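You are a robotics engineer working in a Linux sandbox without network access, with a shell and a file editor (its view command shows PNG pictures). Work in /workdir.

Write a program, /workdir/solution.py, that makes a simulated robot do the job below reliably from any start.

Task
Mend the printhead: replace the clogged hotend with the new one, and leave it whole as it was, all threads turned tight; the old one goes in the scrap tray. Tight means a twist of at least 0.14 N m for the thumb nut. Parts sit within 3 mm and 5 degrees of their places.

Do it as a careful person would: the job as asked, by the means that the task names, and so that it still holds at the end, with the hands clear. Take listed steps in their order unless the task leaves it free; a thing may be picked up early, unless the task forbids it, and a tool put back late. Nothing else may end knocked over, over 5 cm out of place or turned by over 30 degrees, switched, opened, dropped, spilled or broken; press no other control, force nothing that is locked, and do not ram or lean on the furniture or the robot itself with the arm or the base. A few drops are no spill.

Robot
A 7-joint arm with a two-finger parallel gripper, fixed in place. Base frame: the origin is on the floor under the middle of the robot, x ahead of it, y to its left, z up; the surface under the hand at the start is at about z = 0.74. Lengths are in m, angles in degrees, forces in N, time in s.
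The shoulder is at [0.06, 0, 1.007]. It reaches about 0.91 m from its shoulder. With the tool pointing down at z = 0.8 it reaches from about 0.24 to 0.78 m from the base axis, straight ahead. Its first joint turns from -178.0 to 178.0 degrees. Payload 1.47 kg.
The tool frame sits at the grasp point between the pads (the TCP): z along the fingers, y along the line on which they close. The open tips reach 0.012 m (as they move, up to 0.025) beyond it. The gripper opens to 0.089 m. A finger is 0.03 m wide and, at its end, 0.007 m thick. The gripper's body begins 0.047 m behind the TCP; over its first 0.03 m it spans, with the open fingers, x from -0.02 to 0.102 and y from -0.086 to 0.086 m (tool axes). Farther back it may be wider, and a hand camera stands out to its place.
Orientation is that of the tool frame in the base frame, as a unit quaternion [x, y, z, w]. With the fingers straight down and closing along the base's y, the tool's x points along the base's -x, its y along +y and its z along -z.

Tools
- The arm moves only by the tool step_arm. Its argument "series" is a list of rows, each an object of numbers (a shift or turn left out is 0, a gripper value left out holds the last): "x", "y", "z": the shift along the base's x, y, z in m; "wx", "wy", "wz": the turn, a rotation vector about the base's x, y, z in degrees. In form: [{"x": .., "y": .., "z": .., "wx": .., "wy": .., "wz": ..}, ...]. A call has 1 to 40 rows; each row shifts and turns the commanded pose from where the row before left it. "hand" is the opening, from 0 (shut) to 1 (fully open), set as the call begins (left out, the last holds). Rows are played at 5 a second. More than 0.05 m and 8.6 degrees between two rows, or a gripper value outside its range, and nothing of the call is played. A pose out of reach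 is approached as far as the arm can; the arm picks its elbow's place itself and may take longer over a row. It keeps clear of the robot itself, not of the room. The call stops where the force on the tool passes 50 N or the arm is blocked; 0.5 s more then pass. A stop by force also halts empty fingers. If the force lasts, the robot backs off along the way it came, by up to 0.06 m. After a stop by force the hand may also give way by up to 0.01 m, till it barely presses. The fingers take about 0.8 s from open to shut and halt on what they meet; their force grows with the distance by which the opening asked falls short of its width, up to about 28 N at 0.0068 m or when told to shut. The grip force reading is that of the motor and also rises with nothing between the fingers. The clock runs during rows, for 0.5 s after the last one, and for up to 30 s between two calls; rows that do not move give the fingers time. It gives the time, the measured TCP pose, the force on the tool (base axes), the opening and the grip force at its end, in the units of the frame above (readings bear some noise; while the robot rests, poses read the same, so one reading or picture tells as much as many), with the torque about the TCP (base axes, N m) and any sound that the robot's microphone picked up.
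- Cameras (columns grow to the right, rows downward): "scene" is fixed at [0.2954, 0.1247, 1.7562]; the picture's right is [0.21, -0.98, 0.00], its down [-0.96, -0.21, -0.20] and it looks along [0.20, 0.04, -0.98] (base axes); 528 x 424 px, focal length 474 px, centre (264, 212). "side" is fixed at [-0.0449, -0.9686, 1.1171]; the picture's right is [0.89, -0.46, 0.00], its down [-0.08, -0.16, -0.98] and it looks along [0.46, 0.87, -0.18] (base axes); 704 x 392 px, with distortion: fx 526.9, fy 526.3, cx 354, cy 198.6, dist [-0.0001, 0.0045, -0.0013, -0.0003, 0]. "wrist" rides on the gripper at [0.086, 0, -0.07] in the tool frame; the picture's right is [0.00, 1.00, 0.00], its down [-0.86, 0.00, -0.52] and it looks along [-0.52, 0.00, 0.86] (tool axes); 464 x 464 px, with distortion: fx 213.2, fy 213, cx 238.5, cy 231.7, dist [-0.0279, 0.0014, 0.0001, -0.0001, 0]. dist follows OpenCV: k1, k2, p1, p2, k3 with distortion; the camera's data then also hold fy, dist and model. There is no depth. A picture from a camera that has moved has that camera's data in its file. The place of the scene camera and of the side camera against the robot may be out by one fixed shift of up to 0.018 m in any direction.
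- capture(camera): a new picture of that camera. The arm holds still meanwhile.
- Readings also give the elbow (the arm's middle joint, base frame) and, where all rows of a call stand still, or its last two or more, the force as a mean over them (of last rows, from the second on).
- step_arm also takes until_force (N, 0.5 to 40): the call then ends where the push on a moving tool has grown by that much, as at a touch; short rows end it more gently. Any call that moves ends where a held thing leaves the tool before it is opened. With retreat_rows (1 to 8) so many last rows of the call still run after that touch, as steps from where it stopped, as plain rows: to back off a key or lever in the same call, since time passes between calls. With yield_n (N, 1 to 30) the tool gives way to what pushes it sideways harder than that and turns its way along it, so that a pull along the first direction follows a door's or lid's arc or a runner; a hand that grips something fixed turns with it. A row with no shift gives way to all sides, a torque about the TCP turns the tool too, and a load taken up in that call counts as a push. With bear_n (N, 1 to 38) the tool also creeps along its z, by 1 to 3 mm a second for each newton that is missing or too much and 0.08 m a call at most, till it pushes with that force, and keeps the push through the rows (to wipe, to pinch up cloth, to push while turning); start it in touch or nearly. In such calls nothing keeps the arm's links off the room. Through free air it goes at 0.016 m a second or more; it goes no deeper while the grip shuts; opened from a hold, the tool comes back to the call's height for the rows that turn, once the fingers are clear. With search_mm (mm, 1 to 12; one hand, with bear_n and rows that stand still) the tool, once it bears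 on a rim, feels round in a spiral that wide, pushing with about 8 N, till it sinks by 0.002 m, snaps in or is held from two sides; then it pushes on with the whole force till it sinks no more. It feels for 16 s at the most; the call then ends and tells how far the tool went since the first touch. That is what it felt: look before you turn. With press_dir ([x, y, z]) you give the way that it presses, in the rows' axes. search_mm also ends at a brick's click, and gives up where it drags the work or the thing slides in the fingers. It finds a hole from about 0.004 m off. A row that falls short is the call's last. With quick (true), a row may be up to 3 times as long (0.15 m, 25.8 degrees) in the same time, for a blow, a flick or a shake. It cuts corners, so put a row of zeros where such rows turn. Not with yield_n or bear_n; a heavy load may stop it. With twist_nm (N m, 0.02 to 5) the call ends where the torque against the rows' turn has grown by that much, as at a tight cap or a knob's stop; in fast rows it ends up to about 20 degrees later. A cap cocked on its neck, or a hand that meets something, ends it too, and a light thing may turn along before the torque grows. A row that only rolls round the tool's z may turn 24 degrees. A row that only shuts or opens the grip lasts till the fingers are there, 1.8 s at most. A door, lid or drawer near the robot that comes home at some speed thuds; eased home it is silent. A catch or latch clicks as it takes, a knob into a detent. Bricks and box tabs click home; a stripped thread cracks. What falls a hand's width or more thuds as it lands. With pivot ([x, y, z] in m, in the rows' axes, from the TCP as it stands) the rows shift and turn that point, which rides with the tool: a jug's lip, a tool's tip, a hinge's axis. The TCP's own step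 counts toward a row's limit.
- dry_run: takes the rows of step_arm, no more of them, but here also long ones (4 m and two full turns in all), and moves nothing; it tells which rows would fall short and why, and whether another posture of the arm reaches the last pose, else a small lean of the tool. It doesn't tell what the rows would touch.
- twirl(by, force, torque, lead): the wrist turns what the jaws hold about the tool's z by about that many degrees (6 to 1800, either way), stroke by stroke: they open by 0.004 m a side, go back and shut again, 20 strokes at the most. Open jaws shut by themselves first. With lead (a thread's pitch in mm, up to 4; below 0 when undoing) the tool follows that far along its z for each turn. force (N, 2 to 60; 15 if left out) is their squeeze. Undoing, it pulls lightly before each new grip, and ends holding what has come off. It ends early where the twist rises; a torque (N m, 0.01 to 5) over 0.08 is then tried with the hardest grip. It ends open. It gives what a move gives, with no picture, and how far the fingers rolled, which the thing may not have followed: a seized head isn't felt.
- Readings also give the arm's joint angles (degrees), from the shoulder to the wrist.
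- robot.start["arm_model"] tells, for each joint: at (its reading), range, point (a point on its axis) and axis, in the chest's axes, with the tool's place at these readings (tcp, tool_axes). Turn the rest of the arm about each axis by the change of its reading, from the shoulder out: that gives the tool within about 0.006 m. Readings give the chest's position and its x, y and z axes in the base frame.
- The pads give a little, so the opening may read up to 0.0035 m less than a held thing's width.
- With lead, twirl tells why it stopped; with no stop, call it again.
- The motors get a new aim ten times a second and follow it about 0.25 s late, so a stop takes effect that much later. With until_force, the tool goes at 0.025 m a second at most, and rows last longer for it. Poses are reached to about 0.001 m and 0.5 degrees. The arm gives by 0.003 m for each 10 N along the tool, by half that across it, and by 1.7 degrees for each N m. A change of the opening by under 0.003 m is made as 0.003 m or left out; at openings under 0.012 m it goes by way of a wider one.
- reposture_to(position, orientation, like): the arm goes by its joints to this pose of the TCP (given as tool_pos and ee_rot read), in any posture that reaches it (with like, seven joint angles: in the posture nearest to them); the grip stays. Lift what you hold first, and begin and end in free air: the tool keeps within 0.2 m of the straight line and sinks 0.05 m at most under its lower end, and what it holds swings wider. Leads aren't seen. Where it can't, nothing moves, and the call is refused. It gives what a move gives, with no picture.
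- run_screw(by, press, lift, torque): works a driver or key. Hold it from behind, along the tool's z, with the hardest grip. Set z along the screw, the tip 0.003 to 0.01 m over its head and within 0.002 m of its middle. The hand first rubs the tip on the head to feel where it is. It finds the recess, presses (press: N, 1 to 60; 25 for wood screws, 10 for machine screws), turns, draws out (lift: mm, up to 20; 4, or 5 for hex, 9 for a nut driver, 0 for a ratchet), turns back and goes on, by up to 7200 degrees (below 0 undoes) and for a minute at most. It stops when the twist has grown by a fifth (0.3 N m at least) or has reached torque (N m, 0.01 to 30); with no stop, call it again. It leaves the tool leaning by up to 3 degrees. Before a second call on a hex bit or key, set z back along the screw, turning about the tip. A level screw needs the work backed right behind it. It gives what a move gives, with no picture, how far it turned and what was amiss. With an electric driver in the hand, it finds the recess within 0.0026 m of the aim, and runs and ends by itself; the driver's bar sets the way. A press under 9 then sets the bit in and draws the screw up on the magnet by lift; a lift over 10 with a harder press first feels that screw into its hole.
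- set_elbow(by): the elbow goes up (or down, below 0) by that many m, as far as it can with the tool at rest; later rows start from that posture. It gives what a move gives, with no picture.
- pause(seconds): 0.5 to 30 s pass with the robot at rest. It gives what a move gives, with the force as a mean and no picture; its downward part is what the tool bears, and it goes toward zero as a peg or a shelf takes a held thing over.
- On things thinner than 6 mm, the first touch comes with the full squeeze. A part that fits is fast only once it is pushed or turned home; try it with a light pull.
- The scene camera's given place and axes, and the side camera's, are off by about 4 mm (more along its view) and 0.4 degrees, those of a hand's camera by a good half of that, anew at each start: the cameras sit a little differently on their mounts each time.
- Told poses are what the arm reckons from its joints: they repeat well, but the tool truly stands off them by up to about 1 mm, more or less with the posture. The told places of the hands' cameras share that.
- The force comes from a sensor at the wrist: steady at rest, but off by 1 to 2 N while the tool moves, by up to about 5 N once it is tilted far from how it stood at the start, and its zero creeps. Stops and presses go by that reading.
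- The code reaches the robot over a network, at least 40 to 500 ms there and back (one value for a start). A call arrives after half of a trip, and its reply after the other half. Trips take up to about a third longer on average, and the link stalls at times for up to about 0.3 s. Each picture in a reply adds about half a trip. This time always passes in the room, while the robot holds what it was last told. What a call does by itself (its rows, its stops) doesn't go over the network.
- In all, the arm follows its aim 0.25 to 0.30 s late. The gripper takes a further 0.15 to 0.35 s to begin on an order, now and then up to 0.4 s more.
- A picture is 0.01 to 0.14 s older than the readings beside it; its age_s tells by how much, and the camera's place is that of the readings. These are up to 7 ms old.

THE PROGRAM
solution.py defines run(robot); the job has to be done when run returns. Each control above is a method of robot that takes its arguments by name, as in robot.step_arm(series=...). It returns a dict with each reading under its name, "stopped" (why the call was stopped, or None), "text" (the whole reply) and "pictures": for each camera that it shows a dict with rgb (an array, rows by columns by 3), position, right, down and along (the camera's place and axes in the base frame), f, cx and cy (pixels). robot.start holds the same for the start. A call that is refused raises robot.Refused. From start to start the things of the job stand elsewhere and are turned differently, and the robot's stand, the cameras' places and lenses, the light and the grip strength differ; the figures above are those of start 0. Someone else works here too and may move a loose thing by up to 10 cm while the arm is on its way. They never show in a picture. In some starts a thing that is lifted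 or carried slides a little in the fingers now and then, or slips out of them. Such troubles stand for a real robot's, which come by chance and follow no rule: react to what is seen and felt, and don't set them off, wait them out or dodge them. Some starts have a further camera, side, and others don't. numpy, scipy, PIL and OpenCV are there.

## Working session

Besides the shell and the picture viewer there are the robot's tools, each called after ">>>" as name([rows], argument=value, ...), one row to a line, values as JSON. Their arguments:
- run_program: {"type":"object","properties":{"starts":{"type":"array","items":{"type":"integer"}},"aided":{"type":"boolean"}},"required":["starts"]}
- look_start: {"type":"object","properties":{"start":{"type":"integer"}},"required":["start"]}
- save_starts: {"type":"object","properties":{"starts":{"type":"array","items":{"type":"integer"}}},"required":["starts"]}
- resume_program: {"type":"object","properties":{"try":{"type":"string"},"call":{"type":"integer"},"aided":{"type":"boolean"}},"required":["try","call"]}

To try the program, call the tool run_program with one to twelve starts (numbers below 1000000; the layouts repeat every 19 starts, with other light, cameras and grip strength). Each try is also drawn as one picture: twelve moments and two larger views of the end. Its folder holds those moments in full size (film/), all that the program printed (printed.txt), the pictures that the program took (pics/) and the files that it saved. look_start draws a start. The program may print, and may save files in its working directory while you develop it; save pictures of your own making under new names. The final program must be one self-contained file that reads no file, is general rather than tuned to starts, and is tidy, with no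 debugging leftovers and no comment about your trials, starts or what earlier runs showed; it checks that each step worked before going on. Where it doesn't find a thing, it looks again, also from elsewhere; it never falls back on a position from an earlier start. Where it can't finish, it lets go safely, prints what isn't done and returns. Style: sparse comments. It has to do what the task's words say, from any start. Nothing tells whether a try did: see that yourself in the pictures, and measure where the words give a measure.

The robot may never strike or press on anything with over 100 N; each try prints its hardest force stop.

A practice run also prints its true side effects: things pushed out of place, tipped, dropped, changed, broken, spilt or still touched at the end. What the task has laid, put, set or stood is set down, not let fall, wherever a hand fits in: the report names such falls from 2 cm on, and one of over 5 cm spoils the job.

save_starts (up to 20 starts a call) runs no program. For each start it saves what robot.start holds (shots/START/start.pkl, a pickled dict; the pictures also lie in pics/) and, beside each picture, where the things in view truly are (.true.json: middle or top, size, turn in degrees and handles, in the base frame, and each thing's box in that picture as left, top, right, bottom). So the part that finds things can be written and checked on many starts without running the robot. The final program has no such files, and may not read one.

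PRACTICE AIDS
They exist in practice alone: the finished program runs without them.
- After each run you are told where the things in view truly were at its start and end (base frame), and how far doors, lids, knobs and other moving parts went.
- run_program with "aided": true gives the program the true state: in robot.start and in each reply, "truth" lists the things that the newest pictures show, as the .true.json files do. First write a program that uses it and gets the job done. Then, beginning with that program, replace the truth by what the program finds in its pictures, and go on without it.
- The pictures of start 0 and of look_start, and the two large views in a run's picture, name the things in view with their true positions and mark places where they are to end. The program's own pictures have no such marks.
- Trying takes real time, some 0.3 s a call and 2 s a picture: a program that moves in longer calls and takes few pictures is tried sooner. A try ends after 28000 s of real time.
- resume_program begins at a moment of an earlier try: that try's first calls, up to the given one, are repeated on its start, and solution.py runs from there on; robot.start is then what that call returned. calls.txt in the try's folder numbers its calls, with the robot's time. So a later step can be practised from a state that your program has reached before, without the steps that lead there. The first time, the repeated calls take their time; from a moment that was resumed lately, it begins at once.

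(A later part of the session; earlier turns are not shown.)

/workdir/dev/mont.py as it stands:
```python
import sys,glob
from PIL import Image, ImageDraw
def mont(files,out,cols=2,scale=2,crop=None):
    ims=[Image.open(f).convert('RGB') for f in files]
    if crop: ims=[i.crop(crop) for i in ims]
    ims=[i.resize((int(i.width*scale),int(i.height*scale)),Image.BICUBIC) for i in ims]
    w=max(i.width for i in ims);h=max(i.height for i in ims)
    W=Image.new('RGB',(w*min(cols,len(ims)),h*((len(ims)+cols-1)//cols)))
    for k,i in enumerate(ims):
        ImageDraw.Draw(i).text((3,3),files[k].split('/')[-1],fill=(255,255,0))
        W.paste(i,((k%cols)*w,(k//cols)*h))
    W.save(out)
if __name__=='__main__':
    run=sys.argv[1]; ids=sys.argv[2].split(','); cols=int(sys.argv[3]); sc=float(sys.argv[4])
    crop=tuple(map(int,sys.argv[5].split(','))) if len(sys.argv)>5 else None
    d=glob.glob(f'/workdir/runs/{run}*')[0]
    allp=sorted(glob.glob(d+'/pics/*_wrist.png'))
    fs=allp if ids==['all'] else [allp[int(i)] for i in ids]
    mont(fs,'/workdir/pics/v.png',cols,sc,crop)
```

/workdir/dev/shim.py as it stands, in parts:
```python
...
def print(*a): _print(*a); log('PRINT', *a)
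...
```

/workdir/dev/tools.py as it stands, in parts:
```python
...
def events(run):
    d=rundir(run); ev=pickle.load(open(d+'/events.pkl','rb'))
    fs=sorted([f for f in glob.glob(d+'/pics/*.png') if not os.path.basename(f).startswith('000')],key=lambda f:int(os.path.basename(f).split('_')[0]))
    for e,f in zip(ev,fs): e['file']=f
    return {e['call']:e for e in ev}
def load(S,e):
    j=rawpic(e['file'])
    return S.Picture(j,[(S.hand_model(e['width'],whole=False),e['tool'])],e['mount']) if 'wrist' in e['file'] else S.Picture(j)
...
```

```bash
cd /workdir; cat dev/p3_job.py
```

```text
# ---------------------------------------------------------------- parts and grips

class Grip:
    """Fingers closing along `heading` (degrees) about `centre`, their tips `depth` below it; part frame, mm."""

    def __init__(self, heading, width, depth, centre=(0, 0, 0), cost=0.0, offsets=(0,), leans=(0,)):
        self.frame = pose(MM * np.array(centre), heading - 90) @ DOWN
        self.width, self.depth, self.cost = width * MM, depth * MM, cost
        self.offsets, self.leans = offsets, leans

    def choices(self):
        """(cost, tool pose in the part's frame) for each way of taking this grip."""
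        for flip, offset, lean in itertools.product((0, 180), self.offsets, self.leans):
            tips = pose((offset * MM, 0, self.depth - tip_reach(self.width)))
            yield self.cost + abs(offset) / 5 + abs(lean) / 4, self.frame @ spin(Z, flip) @ spin(Y, lean) @ tips


class Part:
    """`home` is its middle in the printhead's frame, `entry` how far above that it first meets its seat (mm)."""

    def __init__(self, name, model, home, entry, grips, yaws=(0,)):
        self.name, self.model, self.grips, self.yaws = name, model, grips, yaws
        self.home, self.entry = pose(MM * np.array(home)), entry * MM
        self.pose = None
        self.seated = False


def hotend_grips():
    offsets, leans = (0, -4, 4, -8, 8, -11, 11), (0, -7, 7, -14, 14)
    return [Grip(0, 48.4, 1.6, (11.2, 0, 0), 1, offsets, leans),
            Grip(0, 48.4, 4.0, (11.2, 0, 0), 0, offsets, leans),
            Grip(90, 22, 1.0, (21.5, 0, 0), 3),
            Grip(90, 22, 4.0, (0, 0, 0), 3, (0, -8, 8, -16, 16), (0, -7, 7, -14, 14, -21, 21))]


# ---------------------------------------------------------------- the job

CAMERA_OFFSET = 0.086
HOVER = 0.05
TRIES = 6


class Job:
    def __init__(self, robot):
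        self.robot, self.arm = robot, Arm(robot)
        self.cover = Part('cover', COVER, (0, 0, 51.7), 36, [Grip(0, 46, -3, offsets=(0, -10, 10))])
        self.nut = Part('thumb nut', NUT, (0, 26, 61), 8, [Grip(a, 19.8, 4.8) for a in range(0, 180, 30)], range(0, 360, 30))
        self.bar = Part('clamp bar', BAR, (0, 0, 50), 16, [Grip(0, 14, 2.4, offsets=(0, -5, 5, -18, 18))], (0, 180))
        self.old = Part('clogged hotend', HOTEND, (0, 0, 38), 6, hotend_grips())
        self.new = Part('new hotend', HOTEND, (0, 0, 38), 6, hotend_grips())
        self.tray = Part('scrap tray', TRAY, (0, 0, 0), 0, [])
        self.parts = [self.cover, self.nut, self.bar, self.old, self.new, self.tray]
        self.table, self.head, self.leaflet, self.white = 0.74, None, None, None
        self.holding, self.held, self.grip_width = None, None, None

    # ---- what stands where

    def things(self, *without):
        """All that is known to stand on the table, as (model, pose)."""
        fixed = ([(HEAD, self.head)] if self.head is not None else []) + ([self.leaflet] if self.leaflet else [])
        return fixed + [(p.model, p.pose) for p in self.parts
                        if p.pose is not None and p is not self.holding and p not in without]

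    def carried(self, tool):
        return [(self.holding.model, tool @ self.held)] if self.holding else []

    def room(self, tool, width, *without, load=()):
        """The hand's clearance at this pose."""
        return clearance([(hand_model(width), tool), *load], [(TABLE, pose((0, 0, self.table))), *self.things(*without)])

    def set_head(self, T):
        self.head = T
        for part in self.parts:
            if part.seated:
                part.pose = T @ part.home

    # ---- getting about

    def go(self, *targets, **options):
        """A move through free air, which must not lose what the hand holds."""
        stopped = self.arm.move(*targets, **options)
        self.check_hold()
        if stopped:
            raise Mishap(f'a move was stopped: {stopped}')

    def check_hold(self):
        if self.holding and self.arm.width < self.grip_width - 4 * MM:
            part, self.holding = self.holding, None
            part.pose, part.seated = self.arm.tool @ self.held, False
            raise Mishap(f'the {part.name} slipped out of the fingers')

    def travel(self, target):
        """Up, across and down, no higher than the things in the way ask."""
        arm = self.arm
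        start = arm.tool
        aside = arm.upright((start[:3, 3] + target[:3, 3]) / 2 * (0.8, 0.8, 1), arm.twist(target))
        for stops in ([start, target], [start, aside, target]):
            low, high = sorted((start[2, 3], target[2, 3]))
            for z in (*np.arange(high, high + 0.2, 0.012), *np.arange(low, high, 0.03)[::-1]):
                level = [raised(T, z - T[2, 3]) for T in stops]
                path = [T for A, B in zip(level, level[1:]) for T in arm.line(A, B, 0.015, 12)]
                if all(arm.slack(T) > 0.003 and self.room(T, arm.width, load=self.carried(T)) > 0.008 for T in path[::-1]):
                    corners = [T for T in level if gap(T, start) > MM or T is not level[0]]
                    return self.go(*corners, *([target] if gap(level[-1], target) > MM else []),
                                   step=0.025 if self.holding else 0.04, rest=2)
        raise Mishap('there is no clear way')

    def look_at(self, point, height, twist=0.0, behind=0.0, side=0.0):
        """A picture with the TCP that high above the table and the camera that far behind and beside the point."""
        arm = self.arm
        for lift, inward in itertools.product((0, 0.03, 0.06, 0.1), (0, 0.03, 0.07, 0.12, 0.2, 0.3)):
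            spot = np.array([*point[:2], self.table + height + lift])
            spot[:2] *= max(1 - inward / np.hypot(*spot[:2]), 0.36 / np.hypot(*spot[:2]))
            tool = arm.upright(spot, twist) @ pose((behind - CAMERA_OFFSET, side, 0))
            if arm.reaches(tool) and self.room(tool, arm.width, load=self.carried(tool)) > 0.015:
                self.travel(tool)
                return arm.picture()
        raise Mishap('there is no room to look from')

    # ---- finding the printhead

    def overviews(self):
        """Pictures of the whole table, from the fixed camera and from the hand's."""
        arm = self.arm
        middle = arm.heading(self.head[:3, 3]) if self.head is not None else 15
        for k, turn in enumerate((0, 35, -35, 70, -70)):
            point = carry(pose(arm.shoulder, middle + turn), (0.33 if k == 0 else 0.4, 0, 0))
            point[2] = self.table + 0.25
            self.travel(arm.upright(point, 150 if turn < 0 else -150))
            yield arm.picture()
            yield arm.picture('scene')
            self.travel(arm.upright(point * (1.3, 1.3, 1)))
            yield arm.picture()

    def find_head(self):
        start = self.robot.start['pictures']
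        first = [Picture(start['scene']), Picture(start['wrist'], [(hand_model(self.arm.width, whole=False), self.arm.tool)])]
        self.arm.unfold()
        for picture in itertools.chain(first, self.overviews()):
            for score, T in find(picture, HEAD, self.table, count=16)[:1]:
                log('head', score, T[:3, 3], yaw_of(T)) #DBG
                if score > 0.42 and self.survey(T):
                    return
        raise Trouble('the printhead was not found')

    def survey(self, guess):
        """Fit the printhead's pose and the camera's mount together, from pictures all round it."""
        arm, middle = self.arm, carry(guess, (-0.02, 0, 0))
        self.table = guess[2, 3] if self.head is not None else self.table
        pictures = [self.look_at(middle, 0.2, -145, 0.07)]
        found = find(pictures[0], HEAD, self.table, count=16)
        if not found or found[0][0] < 0.45:
            return False
        guess = found[0][1]
        for twist, height, behind in ((-70, 0.13, 0.06), (85, 0.2, 0.07), (0, 0.12, 0.07)):
            pictures.append(self.look_at(middle, height, twist, behind))

        def solve(T, height):
            def state(q):
                return nudged(T, [*q[6:9], 0, 0, q[9]]), nudged(np.eye(4), q[:6])

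            spread = [0.003] * 3 + [0.007] * 3 + [0.01, 0.01, height, 0.03]
            q, support = fit(pictures, HEAD, state, spread, [(COVER, T @ self.cover.home)], (8, 6, 6, 4, 3, 2, 2))
            log('survey', np.round(q[:3] * 1e3, 2), np.round(np.degrees(q[3:6]), 2), np.round(state(q)[0][:3, 3] * 1e3, 2), yaw_of(state(q)[0]), support) #DBG
            return *state(q), support

        head, arm.mount, support = solve(guess, 0.005)
        if support < 0.6:
            return False
        self.white = pictures[-1].colour(carry(head, grid(MM * np.arange(-88, -46, 3.0), MM * np.arange(-39, -18, 3.0), 0.03)).reshape(-1, 3))
        self.leaflet = find_leaflet(pictures, head, self.white)
        log('leaflet', self.leaflet and (np.round((inverse(head) @ self.leaflet[1])[:3, 3] * 1e3), wrap(yaw_of(self.leaflet[1]) - yaw_of(head)), self.leaflet[0].boxes[0, 1, 0])) #DBG
        for part in (self.cover, self.nut, self.bar, self.old):
            part.seated = True
        self.set_head(head)
        self.table = head[2, 3]
        head, arm.mount, _ = solve(raised(head, self.touch_cover()), 0)
        self.set_head(head)
        self.table = head[2, 3]
        return True

    def over_cover(self, above):
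        """The tool pose that has the shut fingertips that far above the cover's place."""
        top = self.head @ self.cover.home @ pose((0, 0, 21.7 * MM + tip_reach(0) + above))
        return min((top @ pose(yaw=yaw) @ DOWN for yaw in (90, 270)), key=lambda T: abs(self.arm.twist(T)))

    def touch_cover(self):
        """How much higher the cover is felt than seen."""
        self.arm.set_opening(0)
        self.travel(self.over_cover(0.012))
        if not self.arm.feel(-0.024 * Z, 2.5, 0.001):
            raise Trouble('the cover is not where it was seen')
        error = self.arm.tool[2, 3] - self.over_cover(0)[2, 3]
        log('touch', error) #DBG
        self.go(self.over_cover(0.03))
        self.arm.set_opening(FULL_OPENING)
        return error

    def recheck_head(self, picture):
        """The arm's told poses err a little with its posture, so the printhead is measured anew near each step."""
        others = [(p.model, p.pose) for p in self.parts if p.seated and p is not self.holding] + self.carried(self.arm.tool)
        T, support = fit_pose([picture], HEAD, self.head, (1, 1, 0), (0, 0, 0.2), others, reaches=(4, 3, 2, 2))
        log('  head', np.round((T - self.head)[:3, 3] * 1e3, 2), round(wrap(yaw_of(T) - yaw_of(self.head)), 2), round(support, 2)) #DBG
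        if support > 0.6 and gap(T, self.head) < 3 * MM:
            self.set_head(T)

    # ---- finding loose things

    def is_it(self, part, picture, T):
        """Tell the part by its colour from what has the same shape."""
        def tint(x, y, z):
            r, g, b = np.log(picture.colour(carry(T, MM * grid(np.linspace(*x, 5), np.linspace(*y, 5), z).reshape(-1, 3))) / self.white)
            return r - g, r - b

        if part.model is HOTEND:
            log('    tint', tint((19, 27), (-6, 6), 6.5)) #DBG
            return (tint((19, 27), (-6, 6), 6.5)[1] > 0.2) == (part is self.old)
        if part is self.bar:
            return tint((-3, 3), (-18, 18), 4)[0] > 0.6
        if part is self.tray:
            return tint((-50, 50), (-35, 35), 4)[0] > 0.5
        return True

    def sightings(self, part, picture, least):
        """Poses of the part that suit the picture, best first."""
        others = [t for t in self.things(part) if t[0] is not HEAD and t[0] is not TRAY]
        found = find(picture, part.model, self.table, others)
        log('  seen', part.name, [(round(s, 2), np.round(T[:3, 3] * 1e3).tolist(), round(yaw_of(T))) for s, T in found[:3]]) #DBG
        return [T for score, T in found if score > least]

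    def guesses(self, part):
        if part.pose is not None:
            yield part.pose
            yield from self.sightings(part, self.look_at(part.pose[:3, 3], 0.24, behind=0.07), 0.55)[:2]
        for picture in itertools.chain([self.arm.picture('scene')], self.overviews()):
            yield from self.sightings(part, picture, 0.6)[:2]

    def locate(self, part):
        """Find the loose part and measure its pose from two sides."""
        if self.arm.opening < FULL_OPENING:
            self.arm.set_opening(FULL_OPENING)
        height = 0.15 if part is self.tray else 0.09
        for guess in self.guesses(part):
            first = self.look_at(guess[:3, 3], height, behind=0.03)
            for T in self.sightings(part, first, 0.55):
                if not self.is_it(part, first, T):
                    continue
                if part is self.cover and abs(wrap(yaw_of(T) - yaw_of(part.pose))) > 90:
                    T = T @ pose(yaw=180)
                part.pose = T
                side = 0.06 if self.head[:3, 3] @ self.arm.tool[:3, 1] < T[:3, 3] @ self.arm.tool[:3, 1] else -0.06
                pictures = [first, self.look_at(T[:3, 3], height, behind=0.03, side=side)]
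                T, support = self.measure(part, pictures, T)
                if support > 0.55:
                    part.pose = T
                    return
                break
        part.pose = None
        raise Trouble(f'the {part.name} was not found')

    def measure(self, part, pictures, T):
        others = self.things(part)
        free, support = fit_pose(pictures, part.model, T, (4, 4, 5), (8, 8, 8), others, reaches=(8, 6, 4, 3, 2, 2))
        level = pose(free[:3, 3], yaw_of(free))
        level = raised(level, self.table - part.model.lowest(level))
        level, level_support = fit_pose(pictures, part.model, level, (2, 2, 0.3), (0, 0, 3), others)
        log('  measured', part.name, np.round(free[:3, 3] * 1e3, 1), f'yaw {yaw_of(free):.1f} tilt {tilt_of(free):.1f} {support:.2f} | level', np.round(level[:3, 3] * 1e3, 1), f'{level_support:.2f}') #DBG
        if level_support > support - 0.08 and gap(level, free) < 3.5 * MM:
            return level, level_support
        return free, support

    # ---- picking up

    def usable(self, tool, width, part):
        """The clearance at a grasp or release pose; below zero if it is out of reach."""
        if not (self.arm.reaches(tool) and self.arm.slack(raised(tool, 0.03)) > 0.004):
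            return -1.0
        return self.room(tool, width, part)

    def plan_grasp(self, part, goals):
        """The best grip for the part as it lies: (tool pose in its frame, width, opening, sideways shift).

        A grip that also serves at one of the goals is preferred."""
        choices = [(cost + abs(self.arm.twist(part.pose @ G)) / 60, G, grip.width)
                   for grip in part.grips for cost, G in grip.choices()]
        best, plan = np.inf, None
        for cost, G, width in sorted(choices, key=lambda c: c[0]):
            if cost >= best:
                break
            if self.usable(part.pose @ G, width, part) < 0.2 * MM:
                continue
            if goals and max(self.usable(raised(goal, 2.5 * MM) @ G, width + 6 * MM, part) for goal in goals) < 0.2 * MM:
                cost += 6
            for spare, shift in ((14, 0), (9, 0), (12, 3), (12, -3), (6, 0)):
                hand = [(hand_model(width + spare * MM), part.pose @ G @ pose((0, shift * MM, 0)))]
                free = clearance(hand, self.things(part)) / MM
                total = cost + (14 - spare) / 4 + abs(shift) / 3 + (0 if part.seated else max(0, 4 - free))
                if free > 0.2 and total < best:
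                    best, plan = total, (G, width, width + spare * MM, shift * MM)
        if plan is None:
            raise Mishap(f'there is no room to grip the {part.name}')
        log('  plan', part.name, round(best, 2), np.round(plan[0][:3, 3] * 1e3, 1), round(yaw_of(plan[0] @ DOWN)), round(tilt_of(plan[0] @ DOWN)), plan[1:]) #DBG
        return plan

    def grasp(self, part, goals):
        arm = self.arm
        if not part.seated:
            self.locate(part)
        G, width, opening, shift = self.plan_grasp(part, goals)
        approach = G @ pose((0, shift, 0))
        hover = part.pose @ approach @ pose((0, 0, -HOVER))
        self.travel(hover if arm.reaches(hover) else part.pose @ approach @ pose((0, 0, -0.03)))
        picture = arm.picture()
        if part.seated:
            self.recheck_head(picture)
        else:
            T, support = fit_pose([picture], part.model, part.pose, (1.5, 1.5, 0), (0, 0, 1.5), self.things(part), reaches=(4, 3, 2, 2))
            log('  hover', np.round((T - part.pose)[:3, 3] * 1e3, 2), round(angle(T, part.pose), 2), round(support, 2)) #DBG
            if support < 0.5 or gap(T, part.pose) > 4 * MM:
                raise Mishap(f'the {part.name} is no longer where it was')
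            part.pose = T
        arm.set_opening(opening)
        target = part.pose @ approach
        top = carry(part.pose, part.model.corners())[:, 2].max()
        above = target @ pose((0, 0, target[2, 3] - tip_reach(opening) - top - 4 * MM))
        self.go(above, step=0.01)
        arm.settle(above)
        if arm.move(target, step=0.003, turn=False, until_force=3) and gap(arm.tool, target) > 2 * MM:
            raise Mishap(f'a finger met something at the {part.name}')
        arm.set_opening(0)
        if abs(arm.width - width) > 3 * MM:
            raise Mishap(f'the grip on the {part.name} failed')
        error = carry(inverse(arm.tool), (part.pose @ G)[:3, 3])
        self.holding, self.held, self.grip_width = part, pose(error * (1, 0, 1)) @ inverse(G), arm.width

    def unscrew(self):
        arm = self.arm
        for _ in range(4):
            stopped = arm.read(self.robot.twirl(by=-1800, force=30, lead=-1.0))
            if 'come off' in (stopped or ''):
                arm.set_opening(0)
                self.check_hold()
                return
        self.holding = None
        raise Mishap('the thumb nut does not come off')

    def pick_up(self, part, goals):
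        self.grasp(part, goals)
        lift = 0.012
        if part.seated:
            lift = part.entry + 0.009
            if part is self.nut:
                self.unscrew()
                lift = 0.012
        part.seated = False
        self.go(raised(self.arm.tool, lift), step=0.004, turn=False)
        self.recheck_hold(self.arm.picture())

    def recheck_hold(self, picture):
        """Follow a part that has slid in the fingers."""
        part, tool = self.holding, self.arm.tool
        T, support = fit_pose([picture], part.model, tool @ self.held, (3, 0.2, 2), (0.3, 8, 0.3), axes=tool[:3, :3])
        seen = inverse(tool) @ T
        log('  hold', part.name, np.round((seen - self.held)[:3, 3] * 1e3, 2), np.round(turn_between(self.held, seen), 1), round(support, 2)) #DBG
        true_hold(self) #DBG
        if part is not self.nut and support > 0.5 and (gap(seen, self.held) > 3 * MM or angle(seen, self.held) > 6):
            self.held = seen

    # ---- setting down

    def plan_release(self, goals):
        """The first of the goals at which the hand has room as it holds the part; None if there is none."""
        for goal in goals:
            if self.usable(raised(goal, 2.5 * MM) @ inverse(self.held), self.grip_width + 6 * MM, self.holding) > 0:
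                return goal

    def release(self):
        arm, part = self.arm, self.holding
        part.pose = arm.tool @ self.held
        spare = next((s for s in (14 * MM, 9 * MM) if self.room(arm.tool, self.grip_width + s) > 0), 6 * MM)
        self.holding = None
        arm.set_opening(self.grip_width + spare)
        self.go(arm.tool @ pose((0, 0, -HOVER * 0.7)), step=0.008, turn=False)

    def set_down(self, goal):
        arm = self.arm
        self.travel(raised(goal, 0.014) @ inverse(self.held))
        self.recheck_hold(arm.picture())
        touched = arm.feel(-0.022 * Z, 2.5)
        self.check_hold()
        if not touched or (arm.tool @ self.held)[2, 3] > goal[2, 3] + 0.008:
            self.go(raised(arm.tool, 0.02), step=0.01)
            raise Mishap(f'there is no level ground for the {self.holding.name}')
        self.release()

    def parking(self, part):
        """Poses for the part on plain, free table in front of the printhead; best first."""
        front = carry(self.head, (0, -0.16, 0))
        picture = self.look_at(front, 0.22, behind=0.08)
        points = carry(self.head, grid(np.arange(-0.3, 0.3, 0.003), np.arange(-0.36, -0.03, 0.003), 0))
        pixels, seen = picture.from_above(points)
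        view = cv2.GaussianBlur(np.log(sample(picture.rgb, pixels) + 12), (0, 0), 1)
        busy = cv2.morphologyEx(view, cv2.MORPH_GRADIENT, np.ones((3, 3))).max(2) > 0.15
        plain = 0.003 * cv2.distanceTransform(np.pad(seen & ~busy, 1).astype(np.uint8), cv2.DIST_L2, 5)[1:-1, 1:-1]
        radius = np.linalg.norm(part.model.corners()[:, :2], axis=1).max()
        spots = []
        for point, margin in zip(points[::5, ::5].reshape(-1, 3), plain[::5, ::5].ravel() - radius):
            T = pose(point, yaw_of(self.head))
            T = raised(T, self.table - part.model.lowest(T))
            if margin > 0 and np.hypot(*point[:2]) > 0.34:
                free = clearance([(part.model, T)], self.things(part))
                spots.append((gap(T, self.head) + 3 * max(0, 0.045 - free) + 2 * max(0, 0.02 - margin), T))
        if not spots:
            raise Mishap('there is no free spot on the table')
        return [T for _, T in sorted(spots, key=lambda s: s[0])]

    def park(self, spots):
        turned = [spot @ pose(yaw=yaw) for spot in spots[:5] for yaw in (0, 45, -45, 90, -90, 135, -135, 180)]
        goal = self.plan_release(sorted(turned, key=lambda T: abs(self.arm.twist(T @ inverse(self.held))) > 100))
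        if goal is None:
            raise Trouble(f'there is no room to set the {self.holding.name} down')
        self.set_down(goal)

    # ---- the steps

    def take_off(self, part):
        spots = self.parking(part)
        self.pick_up(part, spots[:1])
        self.park(spots)

    def in_tray(self):
        floor = self.tray.pose @ pose((0, 0, 0.012))
        return [floor @ pose(yaw=yaw) @ pose((-0.011, 0, 0)) for yaw in (0, 180, 90, 270)]

    def scrap(self, part):
        self.locate(self.tray)
        self.pick_up(part, self.in_tray())
        self.travel(raised(self.plan_release(self.in_tray()), 0.05) @ inverse(self.held))
        T, support = fit_pose([self.arm.picture()], TRAY, self.tray.pose, (4, 4, 0), (0, 0, 3), self.carried(self.arm.tool))
        log('  tray', np.round((T - self.tray.pose)[:3, 3] * 1e3, 1), support) #DBG
        self.set_down(self.plan_release(self.in_tray()))

    def places(self, part):
        return [self.head @ part.home @ pose(yaw=yaw) for yaw in part.yaws]

    def put_on(self, part):
        arm = self.arm
        spots = self.parking(part) if part is self.new else []
        self.pick_up(part, self.places(part))
        goal = self.plan_release(sorted(self.places(part), key=lambda T: abs(arm.twist(T @ inverse(self.held)))))
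        if goal is None:
            self.park(spots)
            raise Mishap(f'the {part.name} needs another grip')
        place = inverse(self.head) @ goal

        def aim(above):
            return raised(self.head @ place, above) @ inverse(self.held)

        def height():
            self.check_hold()
            log('  height', round((arm.tool - aim(0))[2, 3] * 1e3, 2), np.round((arm.tool - aim(0))[:2, 3] * 1e3, 2)) #DBG
            return (arm.tool - aim(0))[2, 3]

        self.travel(aim(part.entry + 0.011))
        picture = arm.picture()
        self.recheck_hold(picture)
        self.recheck_head(picture)
        self.go(aim(part.entry + 0.003), step=0.004)
        arm.settle(aim(part.entry + 0.003))
        arm.feel(-(part.entry + 0.006) * Z, 3, 0.0015)
        rest = {self.nut: 6.2 * MM, self.cover: 1.8 * MM, self.new: 2.2 * MM}.get(part, 0)
        if height() > rest + 1.2 * MM:
            arm.play(STILL * 3, bear_n=6, search_mm=3)
        if height() > rest + 1.2 * MM:
            raise Trouble(f'the {part.name} does not go in')
        if part is self.cover:
            arm.play(STILL * 8, bear_n=24)
            height()
            self.go(raised(arm.tool, 0.006), step=0.003, turn=False)
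        if part is self.nut:
            self.holding = None
            for _ in range(3):
                stopped = arm.read(self.robot.twirl(by=1800, force=20, lead=1.0, torque=0.24))
                if 'torque' in (stopped or ''):
                    break
            arm.read(self.robot.twirl(by=120, force=30, lead=1.0, torque=0.27))
            height()
            self.go(raised(arm.tool, 0.035), step=0.008, turn=False)
        else:
            self.release()
        part.seated = True
        self.set_head(self.head)
        picture = arm.picture()
        self.recheck_head(picture)
        T, support = fit_pose([picture], part.model, self.head @ place, (2, 2, 2), (3, 3, 3), self.things(part))
        log('  check', part.name, np.round((inverse(self.head @ place) @ T)[:3, 3] * 1e3, 2), np.round(turn_between(self.head @ place, T), 1), round(support, 2)) #DBG

    def recover(self):
        arm = self.arm
        if self.holding:
            raise Trouble('no recovery yet')
        if arm.width < 0.01:
            arm.move(raised(arm.tool, 0.03), step=0.01, turn=False)
        else:
            arm.set_opening(arm.width + 0.008)
            arm.move(raised(arm.tool, 0.04), step=0.01, turn=False)

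    def attempt(self, step, part):
        for _ in range(TRIES):
            try:
                log('STEP', step.__name__, part.name) #DBG
                return step(part)
            except Mishap as mishap:
                print(f'Trying again: {mishap}.')
                self.recover()
        raise Trouble(f'the {part.name} could not be handled')

    def run(self):
        self.find_head()
        self.locate(self.new)
        for step, part in ((self.take_off, self.cover), (self.take_off, self.nut), (self.take_off, self.bar), (self.scrap, self.old),
                           (self.put_on, self.new), (self.put_on, self.bar), (self.put_on, self.nut), (self.put_on, self.cover)):
            self.attempt(step, part)
        self.travel(raised(self.arm.tool, 0.1))


def run(robot):
    try:
        Job(robot).run()
        print('The printhead is mended.')
    except Trouble as trouble:
        print(f'Not done: {trouble}.')
```

```bash
cd /workdir; cat dev/tools.py dev/see.py dev/lg.sh dev/ed.py dev/slides.py; ls; ls tries 2>/dev/null | tail -30
```

```text
import json,glob,sys
from PIL import Image
import numpy as np, cv2
CAM_IN_TOOL=None
def rawpic(f):
    j=json.load(open(f.replace('.png','.json'))); j['rgb']=np.array(Image.open(f).convert('RGB')); return j
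def tool_of(j):
    C=np.eye(4); C[:3]=np.column_stack([j['right'],j['down'],j['along'],j['position']])
    M=np.eye(4); M[:3]=np.column_stack([[0,1,0],[-0.8563,0,-0.5165],[-0.5165,0,0.8563],[0.0857,0.0007,-0.0699]])
    return C@np.linalg.inv(M)
def draw(S,pic,items,scale=3,crop=None,boxes=False):
    im=cv2.resize(np.clip(255*(pic.rgb/255)**0.75,0,255).astype(np.uint8),None,fx=scale,fy=scale,interpolation=cv2.INTER_CUBIC)
    f=lambda p:tuple(int(round(v)) for v in (p+0.5)*scale-0.5)
    allp=[]
    for model,T,others in items:
        use,at,n,off,g=S.find_edges(pic,model,T,2,others)
        pr=pic.project(S.carry(T,model.point[use])); allp.append(pr)
        for p,o,gg in zip(pr,off,g): cv2.circle(im,f(p),1,(0,255,0) if gg>0.5 and abs(o)<0.8 else (255,0,255),-1)
    if boxes:
        for m,T in pic.blockers:
            c=pic.project(S.carry(T,m.corners())).reshape(-1,8,2)
            for b in c[:-1]:
                for i in range(8):
                    for k in (1,2,4):
                        if not i&k: cv2.line(im,f(b[i]),f(b[i|k]),(255,255,0),1)
    if crop=='auto':
        c=np.concatenate(allp).mean(0) if len(np.concatenate(allp)) else np.array([232,232]); h=400/scale/2
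        x0=int(np.clip(c[0]-h,0,pic.rgb.shape[1]-2*h)*scale); y0=int(np.clip(c[1]-h,0,pic.rgb.shape[0]-2*h)*scale); return im[y0:y0+400,x0:x0+400]
    if crop: im=im[int(crop[1]*scale):int(crop[3]*scale),int(crop[0]*scale):int(crop[2]*scale)]
    return im
def sheet(ims,cols,out='/workdir/pics/v.png'):
    h=max(i.shape[0] for i in ims); w=max(i.shape[1] for i in ims)
    W=np.zeros((h*((len(ims)+cols-1)//cols),w*min(cols,len(ims)),3),np.uint8)
    for k,i in enumerate(ims): W[(k//cols)*h:(k//cols)*h+i.shape[0],(k%cols)*w:(k%cols)*w+i.shape[1]]=i
    Image.fromarray(W).save(out)
def ortho(S,pic,T,z,x0,x1,y0,y1,ppm=6,grid=10,gamma=0.7):
    xs=np.arange(x0,x1,1/ppm); ys=np.arange(y1,y0,-1/ppm)
    G=np.stack(list(np.meshgrid(xs,ys))+[np.full((len(ys),len(xs)),z)],-1)*1e-3
    px=pic.project(S.carry(T,G)).astype(np.float32)
    im=cv2.remap(pic.rgb,px[...,0],px[...,1],cv2.INTER_CUBIC)
    im=np.clip(255*(np.clip(im,0,255)/255)**gamma,0,255).astype(np.uint8).copy()
    if grid:
        ov=im.copy()
        for x in range(int(np.ceil(x0/grid))*grid,int(x1),grid):
            cv2.line(ov,(int(round((x-x0)*ppm)),0),(int(round((x-x0)*ppm)),im.shape[0]),(255,255,0),1); cv2.putText(im,str(x),(int((x-x0)*ppm)+2,10),0,0.35,(255,0,0));cv2.putText(ov,str(x),(int((x-x0)*ppm)+2,10),0,0.35,(255,0,0))
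        for y in range(int(np.ceil(y0/grid))*grid,int(y1),grid):
            cv2.line(ov,(0,int(round((y1-y)*ppm))),(im.shape[1],int(round((y1-y)*ppm))),(255,255,0),1); cv2.putText(im,str(y),(2,int((y1-y)*ppm)-2),0,0.35,(255,0,0));cv2.putText(ov,str(y),(2,int((y1-y)*ppm)-2),0,0.35,(255,0,0))
        im=cv2.addWeighted(im,0.7,ov,0.3,0)
    return im
import pickle,os
def rundir(run):
    g=glob.glob(f'/workdir/runs/{run}')+glob.glob(f'/workdir/runs/*_start{run}')
    return sorted(g)[-1]
def events(run):
    d=rundir(run); ev=pickle.load(open(d+'/events.pkl','rb'))
    fs=sorted([f for f in glob.glob(d+'/pics/*.png') if not os.path.basename(f).startswith('000')],key=lambda f:int(os.path.basename(f).split('_')[0]))
    for e,f in zip(ev,fs): e['file']=f
    return {e['call']:e for e in ev}
def load(S,e):
    j=rawpic(e['file'])
    return S.Picture(j,[(S.hand_model(e['width'],whole=False),e['tool'])],e['mount']) if 'wrist' in e['file'] else S.Picture(j)
def program():
    import types
    S=types.ModuleType('S'); S.log=lambda *a:None
    exec(''.join(l for n in ('p1_vision','p2_arm','p3_job') for l in open(f'/workdir/dev/{n}.py') if '#DBG' not in l),S.__dict__)
    return S
def crop_at(S,e,centre,half=45,scale=5):
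    p=load(S,e); px=p.project(np.array(centre,float)); raw=rawpic(e['file'])['rgb']
    x,y=int(px[0]),int(px[1]); pad=np.pad(raw,((half,half),(half,half),(0,0)))
    if not(0<=x<raw.shape[1] and 0<=y<raw.shape[0]): return None
    im=cv2.resize(pad[y:y+2*half,x:x+2*half],None,fx=scale,fy=scale,interpolation=cv2.INTER_CUBIC)
    im=np.clip(255*(im/255.)**0.7,0,255).astype(np.uint8).copy()
    cv2.putText(im,e['file'].split('/')[-3][4:]+' '+str(e['call']),(3,14),0,0.5,(255,255,0)); return im
def tru(e,name):
    for t in e['truth']:
        if t['name']==name and 'centre' in t: return t
# see.py RUN:c1,c2 [RUN:c...] cols scale
import sys
from tools import events
from mont import mont
fs=[]
for a in sys.argv[1:-2]:
    r,cs=a.split(':'); ev=events(r); fs+=[ev[int(c)]['file'] for c in cs.split(',')]
mont(fs,'/workdir/pics/v.png',int(sys.argv[-2]),float(sys.argv[-1]))
#!/bin/bash
# lg.sh RUN [all]
d=$(ls -d /workdir/runs/$1 /workdir/runs/$1_* 2>/dev/null | head -1); f=$d/log.txt; [ -f $f ] || f=$d/printed.txt
if [ "$2" = all ]; then cat $f; else grep -v "^    play" $f | grep -v "^       .* j7 [-0-9.]*  $"; fi | sed 's/np.float[0-9]*(\([-0-9.e]*\))/\1/g; s/  */ /g; s/\(\.[0-9][0-9][0-9]\)[0-9]*/\1/g; s/\.0,/,/g; s/: the force on the tool changed by as much.*/ TOUCH/; s/; the commanded pose.*//' | cut -c1-200 | awk '/^ picture/{p=$2 $3; next}{ if(p!=""){print "@" p $0; p=""} else print}'
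def ed(f,*pairs):
    p=f'/workdir/dev/{f}.py'; s=open(p).read()
    for a,b in zip(pairs[::2],pairs[1::2]):
        assert s.count(a)==1,(s.count(a),a)
        s=s.replace(a,b)
    open(p,'w').write(s)
from tools import *
import sys
S=program()
for d in sorted(glob.glob('/workdir/runs/'+sys.argv[1])):
    if not os.path.exists(d+'/events.pkl'): continue
    ev=events(os.path.basename(d)); prev=None; out=[]
    for c,e in ev.items():
        if 'part' not in e: continue
        name={'cover':'head cover'}.get(e['part'],e['part'])
        t=[t for t in e['truth'] if t['name']==name and 'centre' in t]
        if not t: prev=None; continue
        p=(np.array(t[0]['centre'])-e['tool'][:3,3])@e['tool'][:3,:3]*1e3
        if prev and prev[0]==name and c-prev[1]<=4:
            dlt=p-prev[2]
            if np.abs(dlt).max()>1.9 or abs(t[0]['tilt']-prev[3])>3: out.append(f"{name}@{c} {np.round(dlt,1)} tilt {prev[3]}->{t[0]['tilt']}")
        prev=(name,c,p,t[0]['tilt'])
    print(os.path.basename(d),out)
dev
pics
runs
shots
solution.py
start0
```

View /workdir/start0/pics/000_scene.png

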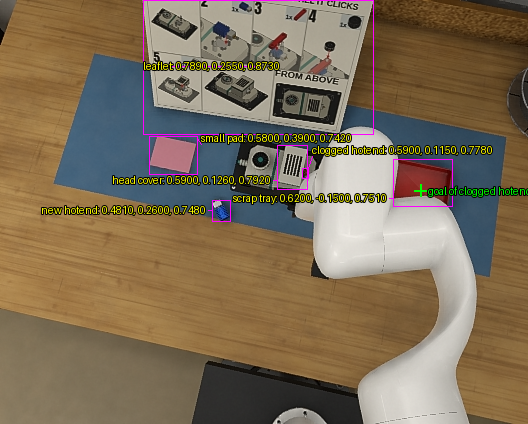

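```bash
cd /workdir; ls runs | tr '\n' ' '; echo; ls shots/0 shots/0/pics; cat shots/0/pics/000_scene.true.json | python3 -c "
import json,sys
for t in json.load(sys.stdin): print(t)"; nproc; free -g; dev/lg.sh 021_start19002 | head -90
```

```text
002_start0 003_start0 004_start0 005_start0 006_start0 007_start0 008_start0 009_start0 010_start0 011_start0 012_start0 013_start0 014_start0 015_start0 016_start0 017_start1 017_start10 017_start3 017_start5 017_start7 017_start8 018_start11 018_start12 018_start13 018_start15 018_start17 018_start18 018_start2 018_start3 018_start4 018_start5 018_start6 018_start9 019_start951 019_start952 019_start953 019_start955 019_start957 019_start958 019_start959 019_start960 019_start962 019_start963 019_start964 019_start966 020_start1900 020_start1901 020_start1902 020_start1903 020_start1905 020_start1907 020_start1908 020_start1909 020_start1910 020_start1912 020_start1913 020_start1914 021_start19000 021_start19001 021_start19003 021_start19005 021_start19007 021_start19008 021_start19009 021_start19010 021_start19012 021_start19014 021_start19015 021_start19016 
shots/0:
pics
start.pkl

shots/0/pics:
000_scene.json
000_scene.png
000_scene.true.json
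000_side.json
000_side.png
000_side.true.json
000_wrist.json
000_wrist.png
000_wrist.true.json
time_s
things
2
               total        used        free      shared  buff/cache   available
Mem:               3           0           3           0           0           3
Swap:              0           0           0grep: /printed.txt: No such file or directory
```

```bash
cd /workdir; python3 -c "
import json
for t in json.load(open('shots/0/pics/000_scene.true.json'))['things']: print(t)"; dev/lg.sh 021_start19001 | head -120; cat runs/021_start19001/printed.txt; ls runs/021_start19001 runs/021_start19001/film; tail -5 runs/021_start19001/calls.txt
```

```text
{'name': 'new hotend', 'centre': [0.481, 0.26, 0.748], 'size': [0.048, 0.022, 0.016], 'yaw': 40.0, 'tilt': 0, 'foot_top_z': [0.74, 0.756], 'box': [212, 200, 230, 221]}
{'name': 'head cover', 'centre': [0.59, 0.126, 0.792], 'size': [0.046, 0.08, 0.043], 'yaw': -90.0, 'tilt': 0, 'foot_top_z': [0.77, 0.813], 'box': [277, 145, 307, 189]}
{'name': 'clogged hotend', 'centre': [0.59, 0.115, 0.778], 'size': [0.048, 0.022, 0.016], 'yaw': -90.0, 'tilt': 0, 'foot_top_z': [0.77, 0.786], 'box': [302, 168, 308, 178]}
{'name': 'scrap tray', 'top': [0.62, -0.15, 0.744], 'size': [0.12, 0.09], 'yaw': 90.0}
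{'name': 'scrap tray', 'centre': [0.62, -0.15, 0.751], 'size': [0.13, 0.1, 0.022], 'yaw': -90.0, 'tilt': 0, 'foot_top_z': [0.74, 0.762], 'box': [393, 159, 452, 206]}
{'name': 'leaflet', 'centre': [0.789, 0.255, 0.873], 'size': [0.42, 0.193, 0.265], 'yaw': -87.0, 'tilt': 0, 'foot_top_z': [0.74, 1.005], 'box': [143, 0, 373, 134]}
{'name': 'small pad', 'centre': [0.58, 0.39, 0.742], 'size': [0.09, 0.07, 0.005], 'yaw': -90.0, 'tilt': 0, 'foot_top_z': [0.74, 0.745], 'box': [149, 136, 197, 174]}
head 0.759 [0.595 0.029 0.740 ] -89.929
@wrist9survey [ 0.38 0.04 -0.48] [0.05 0.02 0.1 ] [590.35 27.09 738.32] -90.048 0.894
leaflet (array([-92., 104., 0.]), 3.652, 0.241)
 37.7 [590.6 27.7 837.5] yaw -179.7 lean 0.4 F [-0.4 0.1 0.5] w 0.0 j7 0.9 stopped in row 14 TOUCH
touch 0.001
survey [ 0.4 0.69 -1.57] [0.05 0.01 0.12] [590.34 27.09 739.6 ] -90.065 0.894
@scene15 seen new hotend [(0.89, [635, 268, 748.0], 83), (0.69, [914, -437, 748.0], 167), (0.53, [910, 455, 747.0], 24)]
@wrist17 seen new hotend [(0.84, [629, 262, 748.0], 82), (0.4, [664, 80, 748.0], -89), (0.31, [491, 95, 747.0], -89)]
 tint (-0.000, -0.056)
@wrist19 measured new hotend [628.8 262. 748. ] yaw 83.2 tilt 4.4 0.85 | level [629.3 262.1 747.5] 0.82
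STEP take_off cover
@wrist21 plan cover 0.05 [-0. 0. 26.5] -90 0 (0.046, 0.06, 0.0)
@wrist23 head [ 0.33 -0.04 -0. ] 0.01 0.91
 66.7 [590.2 26.8 862.6] yaw 179.8 lean 0.2 F [ 0.1 -0.1 0.3] w 0.046 j7 1.7 ['heard: pop']
@wrist33 hold cover [-0.62 -0.76 0.73] [-0.2 -0.3 -0.2] 0.92
 TRUE hold [-1.1 -0.3 -0.8] tilt 0 dyaw 0
@wrist35 hold cover [-0.54 -0.59 0.66] [-0.1 -0.2 -0.1] 0.94
 TRUE hold [-0.8 -0.1 -0.8] tilt 0 dyaw 0
 73.0 [394.9 28. 787.7] yaw -179.7 lean 0.1 F [0. 0.1 0.9] w 0.046 j7 5.2 stopped in row 10 TOUCH
STEP take_off thumb nut
@wrist40 plan thumb nut 0.05 [-0. 0. 20.5] -90 0 (0.019, 0.033, 0.0)
@wrist42 head [-0.1 0.15 -0. ] -0.04 0.93
 259.9 [615. 26. 831.6] yaw 10.3 lean 0.2 F [ 0.1 -0.2 0.4] w 0.02 j7 -173.5 it has come off its thread and is still held 
@wrist53 hold thumb nut [-0.14 0.1 0.15] [-0. -0.7 0. ] 0.57
 TRUE hold [-1. -0.6 0.9] tilt 0 dyaw 177
@wrist55 hold thumb nut [-3.24 0.02 1.09] [ 0. 18.1 -0. ] 0.64
 TRUE hold [-1. -0.1 0.2] tilt 0 dyaw 177
 272.2 [ 529.3 -109.2 767.5] yaw -179.8 lean 0.2 F [0.2 0. 0.9] w 0.02 j7 -11.9 stopped in row 10 TOUCH
STEP take_off clamp bar
@wrist60 plan clamp bar 0.05 [-0. 0. 22.7] -90 0 (0.014, 0.028, 0.0)
@wrist62 head [-0.11 0.06 0. ] 0.01 0.9
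@wrist72 hold clamp bar [-0.47 -0.4 0.79] [-0.1 0.2 -0.3] 0.68
 TRUE hold [-0.3 0. 0. ] tilt 0 dyaw 0
@wrist74 hold clamp bar [-0.92 -0.48 1.22] [-0.1 -0.3 -0.3] 0.84
 TRUE hold [ 0.3 0.1 -1. ] tilt 1 dyaw 0
 299.4 [516.5 207.3 766.2] yaw 179.8 lean 0.1 F [-0.3 0.4 0.6] w 0.014 j7 33.6 stopped in row 10 TOUCH
STEP scrap clogged hotend
@scene79 seen scrap tray [(0.94, [628, -251, 739.0], 90), (0.62, [216, 75, 740.0], 114), (0.5, [410, 384, 740.0], 90)]
@wrist81 seen scrap tray [(0.73, [620, -250, 737.0], 90), (0.51, [588, 1, 739.0], 0), (0.39, [412, -240, 740.0], 90)]
@wrist83 measured scrap tray [ 621.6 -249.1 736.9] yaw 89.9 tilt 3.8 0.72 | level [ 619.9 -249. 739.5] 0.85
 plan clogged hotend 1.03 [11.2 0. 21.5] -90 0 (0.048, 0.062, 0.0)
@wrist85 head [ 0.32 -0.17 -0. ] 0.0 0.93
@wrist91 hold clogged hotend [-1.05 -0.25 1.06] [ 0.1 0.7 -0.2] 0.67
 TRUE hold [-0.4 0.2 0. ] tilt 0 dyaw 0
@wrist93 tray [ 1.5 -0.1 -0. ] 0.621
@wrist95 hold clogged hotend [-2.3 0.2 2.04] [0. 3.5 0.1] 0.73
 TRUE hold [-0.8 -0.5 -0.6] tilt 0 dyaw 0
 335.1 [ 620.3 -248.8 773.4] yaw -0.0 lean 0.1 F [-0.4 0.1 0.7] w 0.048 j7 144.5 stopped in row 10 TOUCH
STEP put_on new hotend
@wrist103 seen new hotend [(0.88, [629, 262, 748.0], 82), (0.42, [491, 189, 748.0], 72), (0.39, [483, 231, 748.0], -50)]
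 tint (-0.000, -0.054)
@wrist105 measured new hotend [628.8 262.2 747.5] yaw 83.2 tilt 4.2 0.86 | level [629.1 262.1 747.5] 0.81
 plan new hotend 2.46 [11.2 0. 19.1] -90 0 (0.048, 0.062, 0.0)
@wrist107 hover [ 0.29 0.07 -0. ] 0.21 0.76
@wrist117 hold new hotend [0.52 0.65 0.43] [ 0.1 -2. 0.1] 0.91
 TRUE hold [ 1. 0.3 -0.6] tilt 0 dyaw 0
@wrist119 hold new hotend [-0.37 -0.38 1.28] [-0.1 -0.8 -0.1] 0.81
 TRUE hold [ 0.8 0.3 -0.8] tilt 0 dyaw 1
 head [-0.17 -0.33 -0. ] 0.04 0.9
 383.6 [591.4 15.8 802.7] yaw 179.7 lean 0.2 F [-0.4 0.1 0.2] w 0.048 j7 0.4 stopped in row 5 TOUCH
 height 4.84 [0.38 0.24]
 390.3 [589.8 15. 798.9] yaw -180.0 lean 0.8 F [ 0.12 -0.94 5.53] w 0.048 j7 -1.1 stopped in row 3: it sank and bears again, or is held from two sides
 height 1.04 [-1.22 -0.56]
@wrist129 head [ 0.19 0.05 -0. ] 0.03 0.92
 check new hotend [-0.38 0.44 0.39] [-1.9 -0.3 0.9] 0.77
STEP put_on clamp bar
@wrist132 seen clamp bar [(0.98, [516, 208, 743.0], 90), (0.4, [535, 13, 744.0], 0), (0.31, [453, 85, 743.0], 180)]
@wrist134 measured clamp bar [516.3 207.4 745.1] yaw 89.7 tilt 18.9 0.47 | level [516.2 207.7 743.1] 0.92
 plan clamp bar 0.41 [-0. 0. 22.7] 90 0 (0.014, 0.028, 0.0)
@wrist136 hover [-0.04 0.45 -0. ] 0.1 0.93
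@wrist146 hold clamp bar [-0.98 -0.28 1.1 ] [-0. -1.1 -0.2] 0.9
 TRUE hold [-0.4 0.5 -0.5] tilt 0 dyaw -180
@wrist148 hold clamp bar [-0.02 -0.33 -0.31] [-0. -0.1 -0. ] 0.57
 TRUE hold [-0.1 -0.4 -0.7] tilt 0 dyaw 180
 head [-0.22 0.42 -0. ] -0.04 0.94
 424.4 [590.4 27.3 827.6] yaw -179.9 lean 0.1 F [-0.6 -0.3 0.6] w 0.014 j7 2.1 stopped in row 5 TOUCH
 height 15.15 [0.78 0.07]
 428.2 [589.4 26. 811.9] yaw -179.9 lean 0.2 F [-1.06 -0.23 3.29] w 0.014 j7 2.0 stopped in row 3: it sank and bears again, or is held from two sides
 height -0.55 [-0.22 -1.23]
@wrist158 head [ 0.2 -0.21 -0. ] -0.04 0.93
 check clamp bar [-0.2 0.02 -0.2 ] [ 0.2 -0.5 0.1] 0.9
STEP put_on thumb nut
@wrist161 seen thumb nut [(0.85, [529, -109, 747.0], 18), (0.66, [554, -25, 746.0], 72), (0.42, [376, 4, 747.0], -162)]
@wrist163 measured thumb nut [ 528.7 -108.7 746.6] yaw 17.0 tilt 2.2 0.77 | level [ 528.8 -108.6 746.6] 0.77
 plan thumb nut 0.0 [-0. 0. 20.5] 150 0 (0.019, 0.033, 0.0)
@wrist165 hover [-0.72 0.31 -0. ] 0.0 0.63
@wrist175 hold thumb nut [-2.86 0.03 1.54] [ 0. 15.7 -0. ] 0.61
 TRUE hold [ 0.9 -0.2 -0.6] tilt 0 dyaw 71
@wrist177 hold thumb nut [-2.29 0.01 1.33] [ 0. 15.8 -0. ] 0.6
 TRUE hold [ 1.4 0.3 -0.2] tilt 1 dyaw 70
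 head [-0.29 0.27 -0. ] -0.04 0.93
 461.5 [616.3 26.2 826. ] yaw 179.8 lean 0.1 F [-0.5 -0.4 -0.1] w 0.019 j7 2.2 stopped in row 5 TOUCH
 height 5.2 [-0.41 -1.02]
 height 5.2 [-0.41 -1.02]
 617.0 [615.9 26.3 819.1] yaw -166.2 lean 0.8 F [ 0.05 -0.12 0.03] w 0.029 j7 -11.7 the twist at the wrist rose to the torque asked for 
 height -0.8 [-1.31 -2.02]
@wrist189 head [-0.03 -0.44 -0. ] 0.07 0.93
 check thumb nut [ 0.21 -0.02 0.29] [ 0.1 -0. 0. ] 0.42
STEP put_on cover
@wrist192 seen cover [(0.9, [321, 19, 761.0], 101), (0.19, [191, 25, 761.0], 84)]
@wrist194 measured cover [320.7 19.4 760.2] yaw -79.2 tilt 0.2 0.90 | level [320.9 19.4 760.4] 0.89
 plan cover 0.11 [-0. 0. 26.5] -90 0 (0.046, 0.06, 0.0)
@wrist196 hover [ 0.18 0.14 -0. ] 0.02 0.88
@wrist206 hold cover [-0.25 -0.66 0.03] [-0.2 -0.3 -0. ] 0.92
 TRUE hold [-0.6 -0. -1.5] tilt 0 dyaw 0
@wrist208 hold cover [-0.6 -0.65 0.25] [-0.2 -0.5 -0.1] 0.92
 TRUE hold [-1. -0.4 -1.4] tilt 0 dyaw 0
 head [ 0.15 0.16 -0. ] 0.03 0.91
 673.9 [590.7 26.9 822.6] yaw -179.8 lean 0.3 F [ 0.2 -0.5 0.2] w 0.046 j7 -6.2 stopped in row 27 TOUCH
 height 4.51 [ 0.22 -0.1 ]
 681.5 [589.6 25.8 818.7] yaw 180.0 lean 0.5 F [-0.22 -1.1 5.38] w 0.046 j7 -6.7 stopped in row 3: it sank and bears again, or is held from two sides
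 height 0.61 [-0.88 -1.2 ]
 683.8 [590. 26.3 817.2] yaw 180.0 lean 0.4 F [-8.38 0.1 20.11] w 0.046 j7 -6.6 ['heard: snap']
 height -0.89 [-0.48 -0.7 ]
@wrist220 head [ 0. -0. -0.] -0.04 0.96
 check cover [-0.02 -0.53 -0.98] [0. 0.2 0.1] 0.92
PRINT The printhead is mended.
The printhead is mended.
runs/021_start19001:
calls.txt
events.pkl
film
film.png
log.txt
pics
printed.txt
solution.py

runs/021_start19001/film:
00_0s.png
01_26s.png
02_41s.png
03_59s.png
04_78s.png
05_229s.png
06_290s.png
07_322s.png
08_384s.png
09_452s.png
10_617s.png
11_691s.png
217 685.0 s step_arm
218 687.2 s step_arm
219 688.8 s step_arm
220 688.9 s capture
221 690.9 s step_arm
```

```bash
cd /workdir; cat dev/mont.py; python3 - <<'E'
import sys; sys.path.insert(0,'dev')
from tools import *
ev=events('021_start19001')
for c,e in ev.items(): print(c,e['file'].split('/')[-1],np.round(e['tool'][:3,3]*1e3),e.get('part',''))
E
```

```text
import sys,glob
from PIL import Image, ImageDraw
def mont(files,out,cols=2,scale=2,crop=None):
    ims=[Image.open(f).convert('RGB') for f in files]
    if crop: ims=[i.crop(crop) for i in ims]
    ims=[i.resize((int(i.width*scale),int(i.height*scale)),Image.BICUBIC) for i in ims]
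    w=max(i.width for i in ims);h=max(i.height for i in ims)
    W=Image.new('RGB',(w*min(cols,len(ims)),h*((len(ims)+cols-1)//cols)))
    for k,i in enumerate(ims):
        ImageDraw.Draw(i).text((3,3),files[k].split('/')[-1],fill=(255,255,0))
        W.paste(i,((k%cols)*w,(k//cols)*h))
    W.save(out)
if __name__=='__main__':
    run=sys.argv[1]; ids=sys.argv[2].split(','); cols=int(sys.argv[3]); sc=float(sys.argv[4])
    crop=tuple(map(int,sys.argv[5].split(','))) if len(sys.argv)>5 else None
    d=glob.glob(f'/workdir/runs/{run}*')[0]
    allp=sorted(glob.glob(d+'/pics/*_wrist.png'))
    fs=allp if ids==['all'] else [allp[int(i)] for i in ids]
    mont(fs,'/workdir/pics/v.png',cols,sc,crop)
3 004_wrist.png [609.  43. 940.] 
5 007_wrist.png [589.  24. 870.] 
7 010_wrist.png [593.  66. 940.] 
9 012_wrist.png [580.  48. 860.] 
15 020_scene.png [591.  27. 866.] 
17 022_wrist.png [584. 244. 829.] 
19 025_wrist.png [553. 293. 829.] 
21 027_wrist.png [424.  27. 960.] 
23 030_wrist.png [590.  28. 868.] 
33 042_wrist.png [590.  27. 863.] cover
35 044_wrist.png [394.  28. 802.] cover
40 051_wrist.png [425.  26. 960.] 
42 053_wrist.png [616.  27. 871.] 
53 068_wrist.png [615.  26. 844.] thumb nut
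55 070_wrist.png [ 529. -109.  781.] thumb nut
60 076_wrist.png [425.  27. 959.] 
62 078_wrist.png [591.  27. 863.] 
72 089_wrist.png [590.  27. 837.] clamp bar
74 091_wrist.png [516. 207. 779.] clamp bar
79 097_scene.png [517. 207. 801.] 
81 099_wrist.png [ 576. -229.  889.] 
83 101_wrist.png [ 545. -282.  890.] 
85 103_wrist.png [590.  17. 850.] 
91 110_wrist.png [590.  15. 814.] clogged hotend
93 112_wrist.png [ 621. -249.  824.] 
95 114_wrist.png [ 620. -248.  787.] clogged hotend
100 120_wrist.png [425.  28. 959.] 
103 123_wrist.png [578. 239. 830.] 
105 125_wrist.png [553. 293. 829.] 
107 127_wrist.png [632. 273. 817.] 
117 138_wrist.png [631. 273. 779.] new hotend
119 140_wrist.png [592.  15. 814.] new hotend
129 151_wrist.png [590.  15. 834.] 
132 154_wrist.png [465. 183. 830.] 
134 156_wrist.png [440. 239. 829.] 
136 158_wrist.png [517. 207. 816.] 
146 169_wrist.png [515. 208. 778.] clamp bar
148 171_wrist.png [590.  27. 839.] clamp bar
158 182_wrist.png [589.  26. 847.] 
161 185_wrist.png [475. -97. 830.] 
163 187_wrist.png [ 461. -154.  830.] 
165 189_wrist.png [ 529. -108.  816.] 
175 200_wrist.png [ 528. -108.  780.] thumb nut
177 202_wrist.png [617.  27. 839.] thumb nut
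189 217_wrist.png [615.  25. 855.] 
192 220_wrist.png [340.  24. 829.] 
194 222_wrist.png [299.  77. 830.] 
196 224_wrist.png [321.  19. 837.] 
206 235_wrist.png [322.  20. 799.] cover
208 237_wrist.png [590.  27. 864.] cover
220 250_wrist.png [589.  26. 845.] 
```

```bash
cd /workdir/dev; python3 see.py 021_start19001:3,9,21,42,55,62,103,119,177 3 1.0
```

```text
(no output)
```

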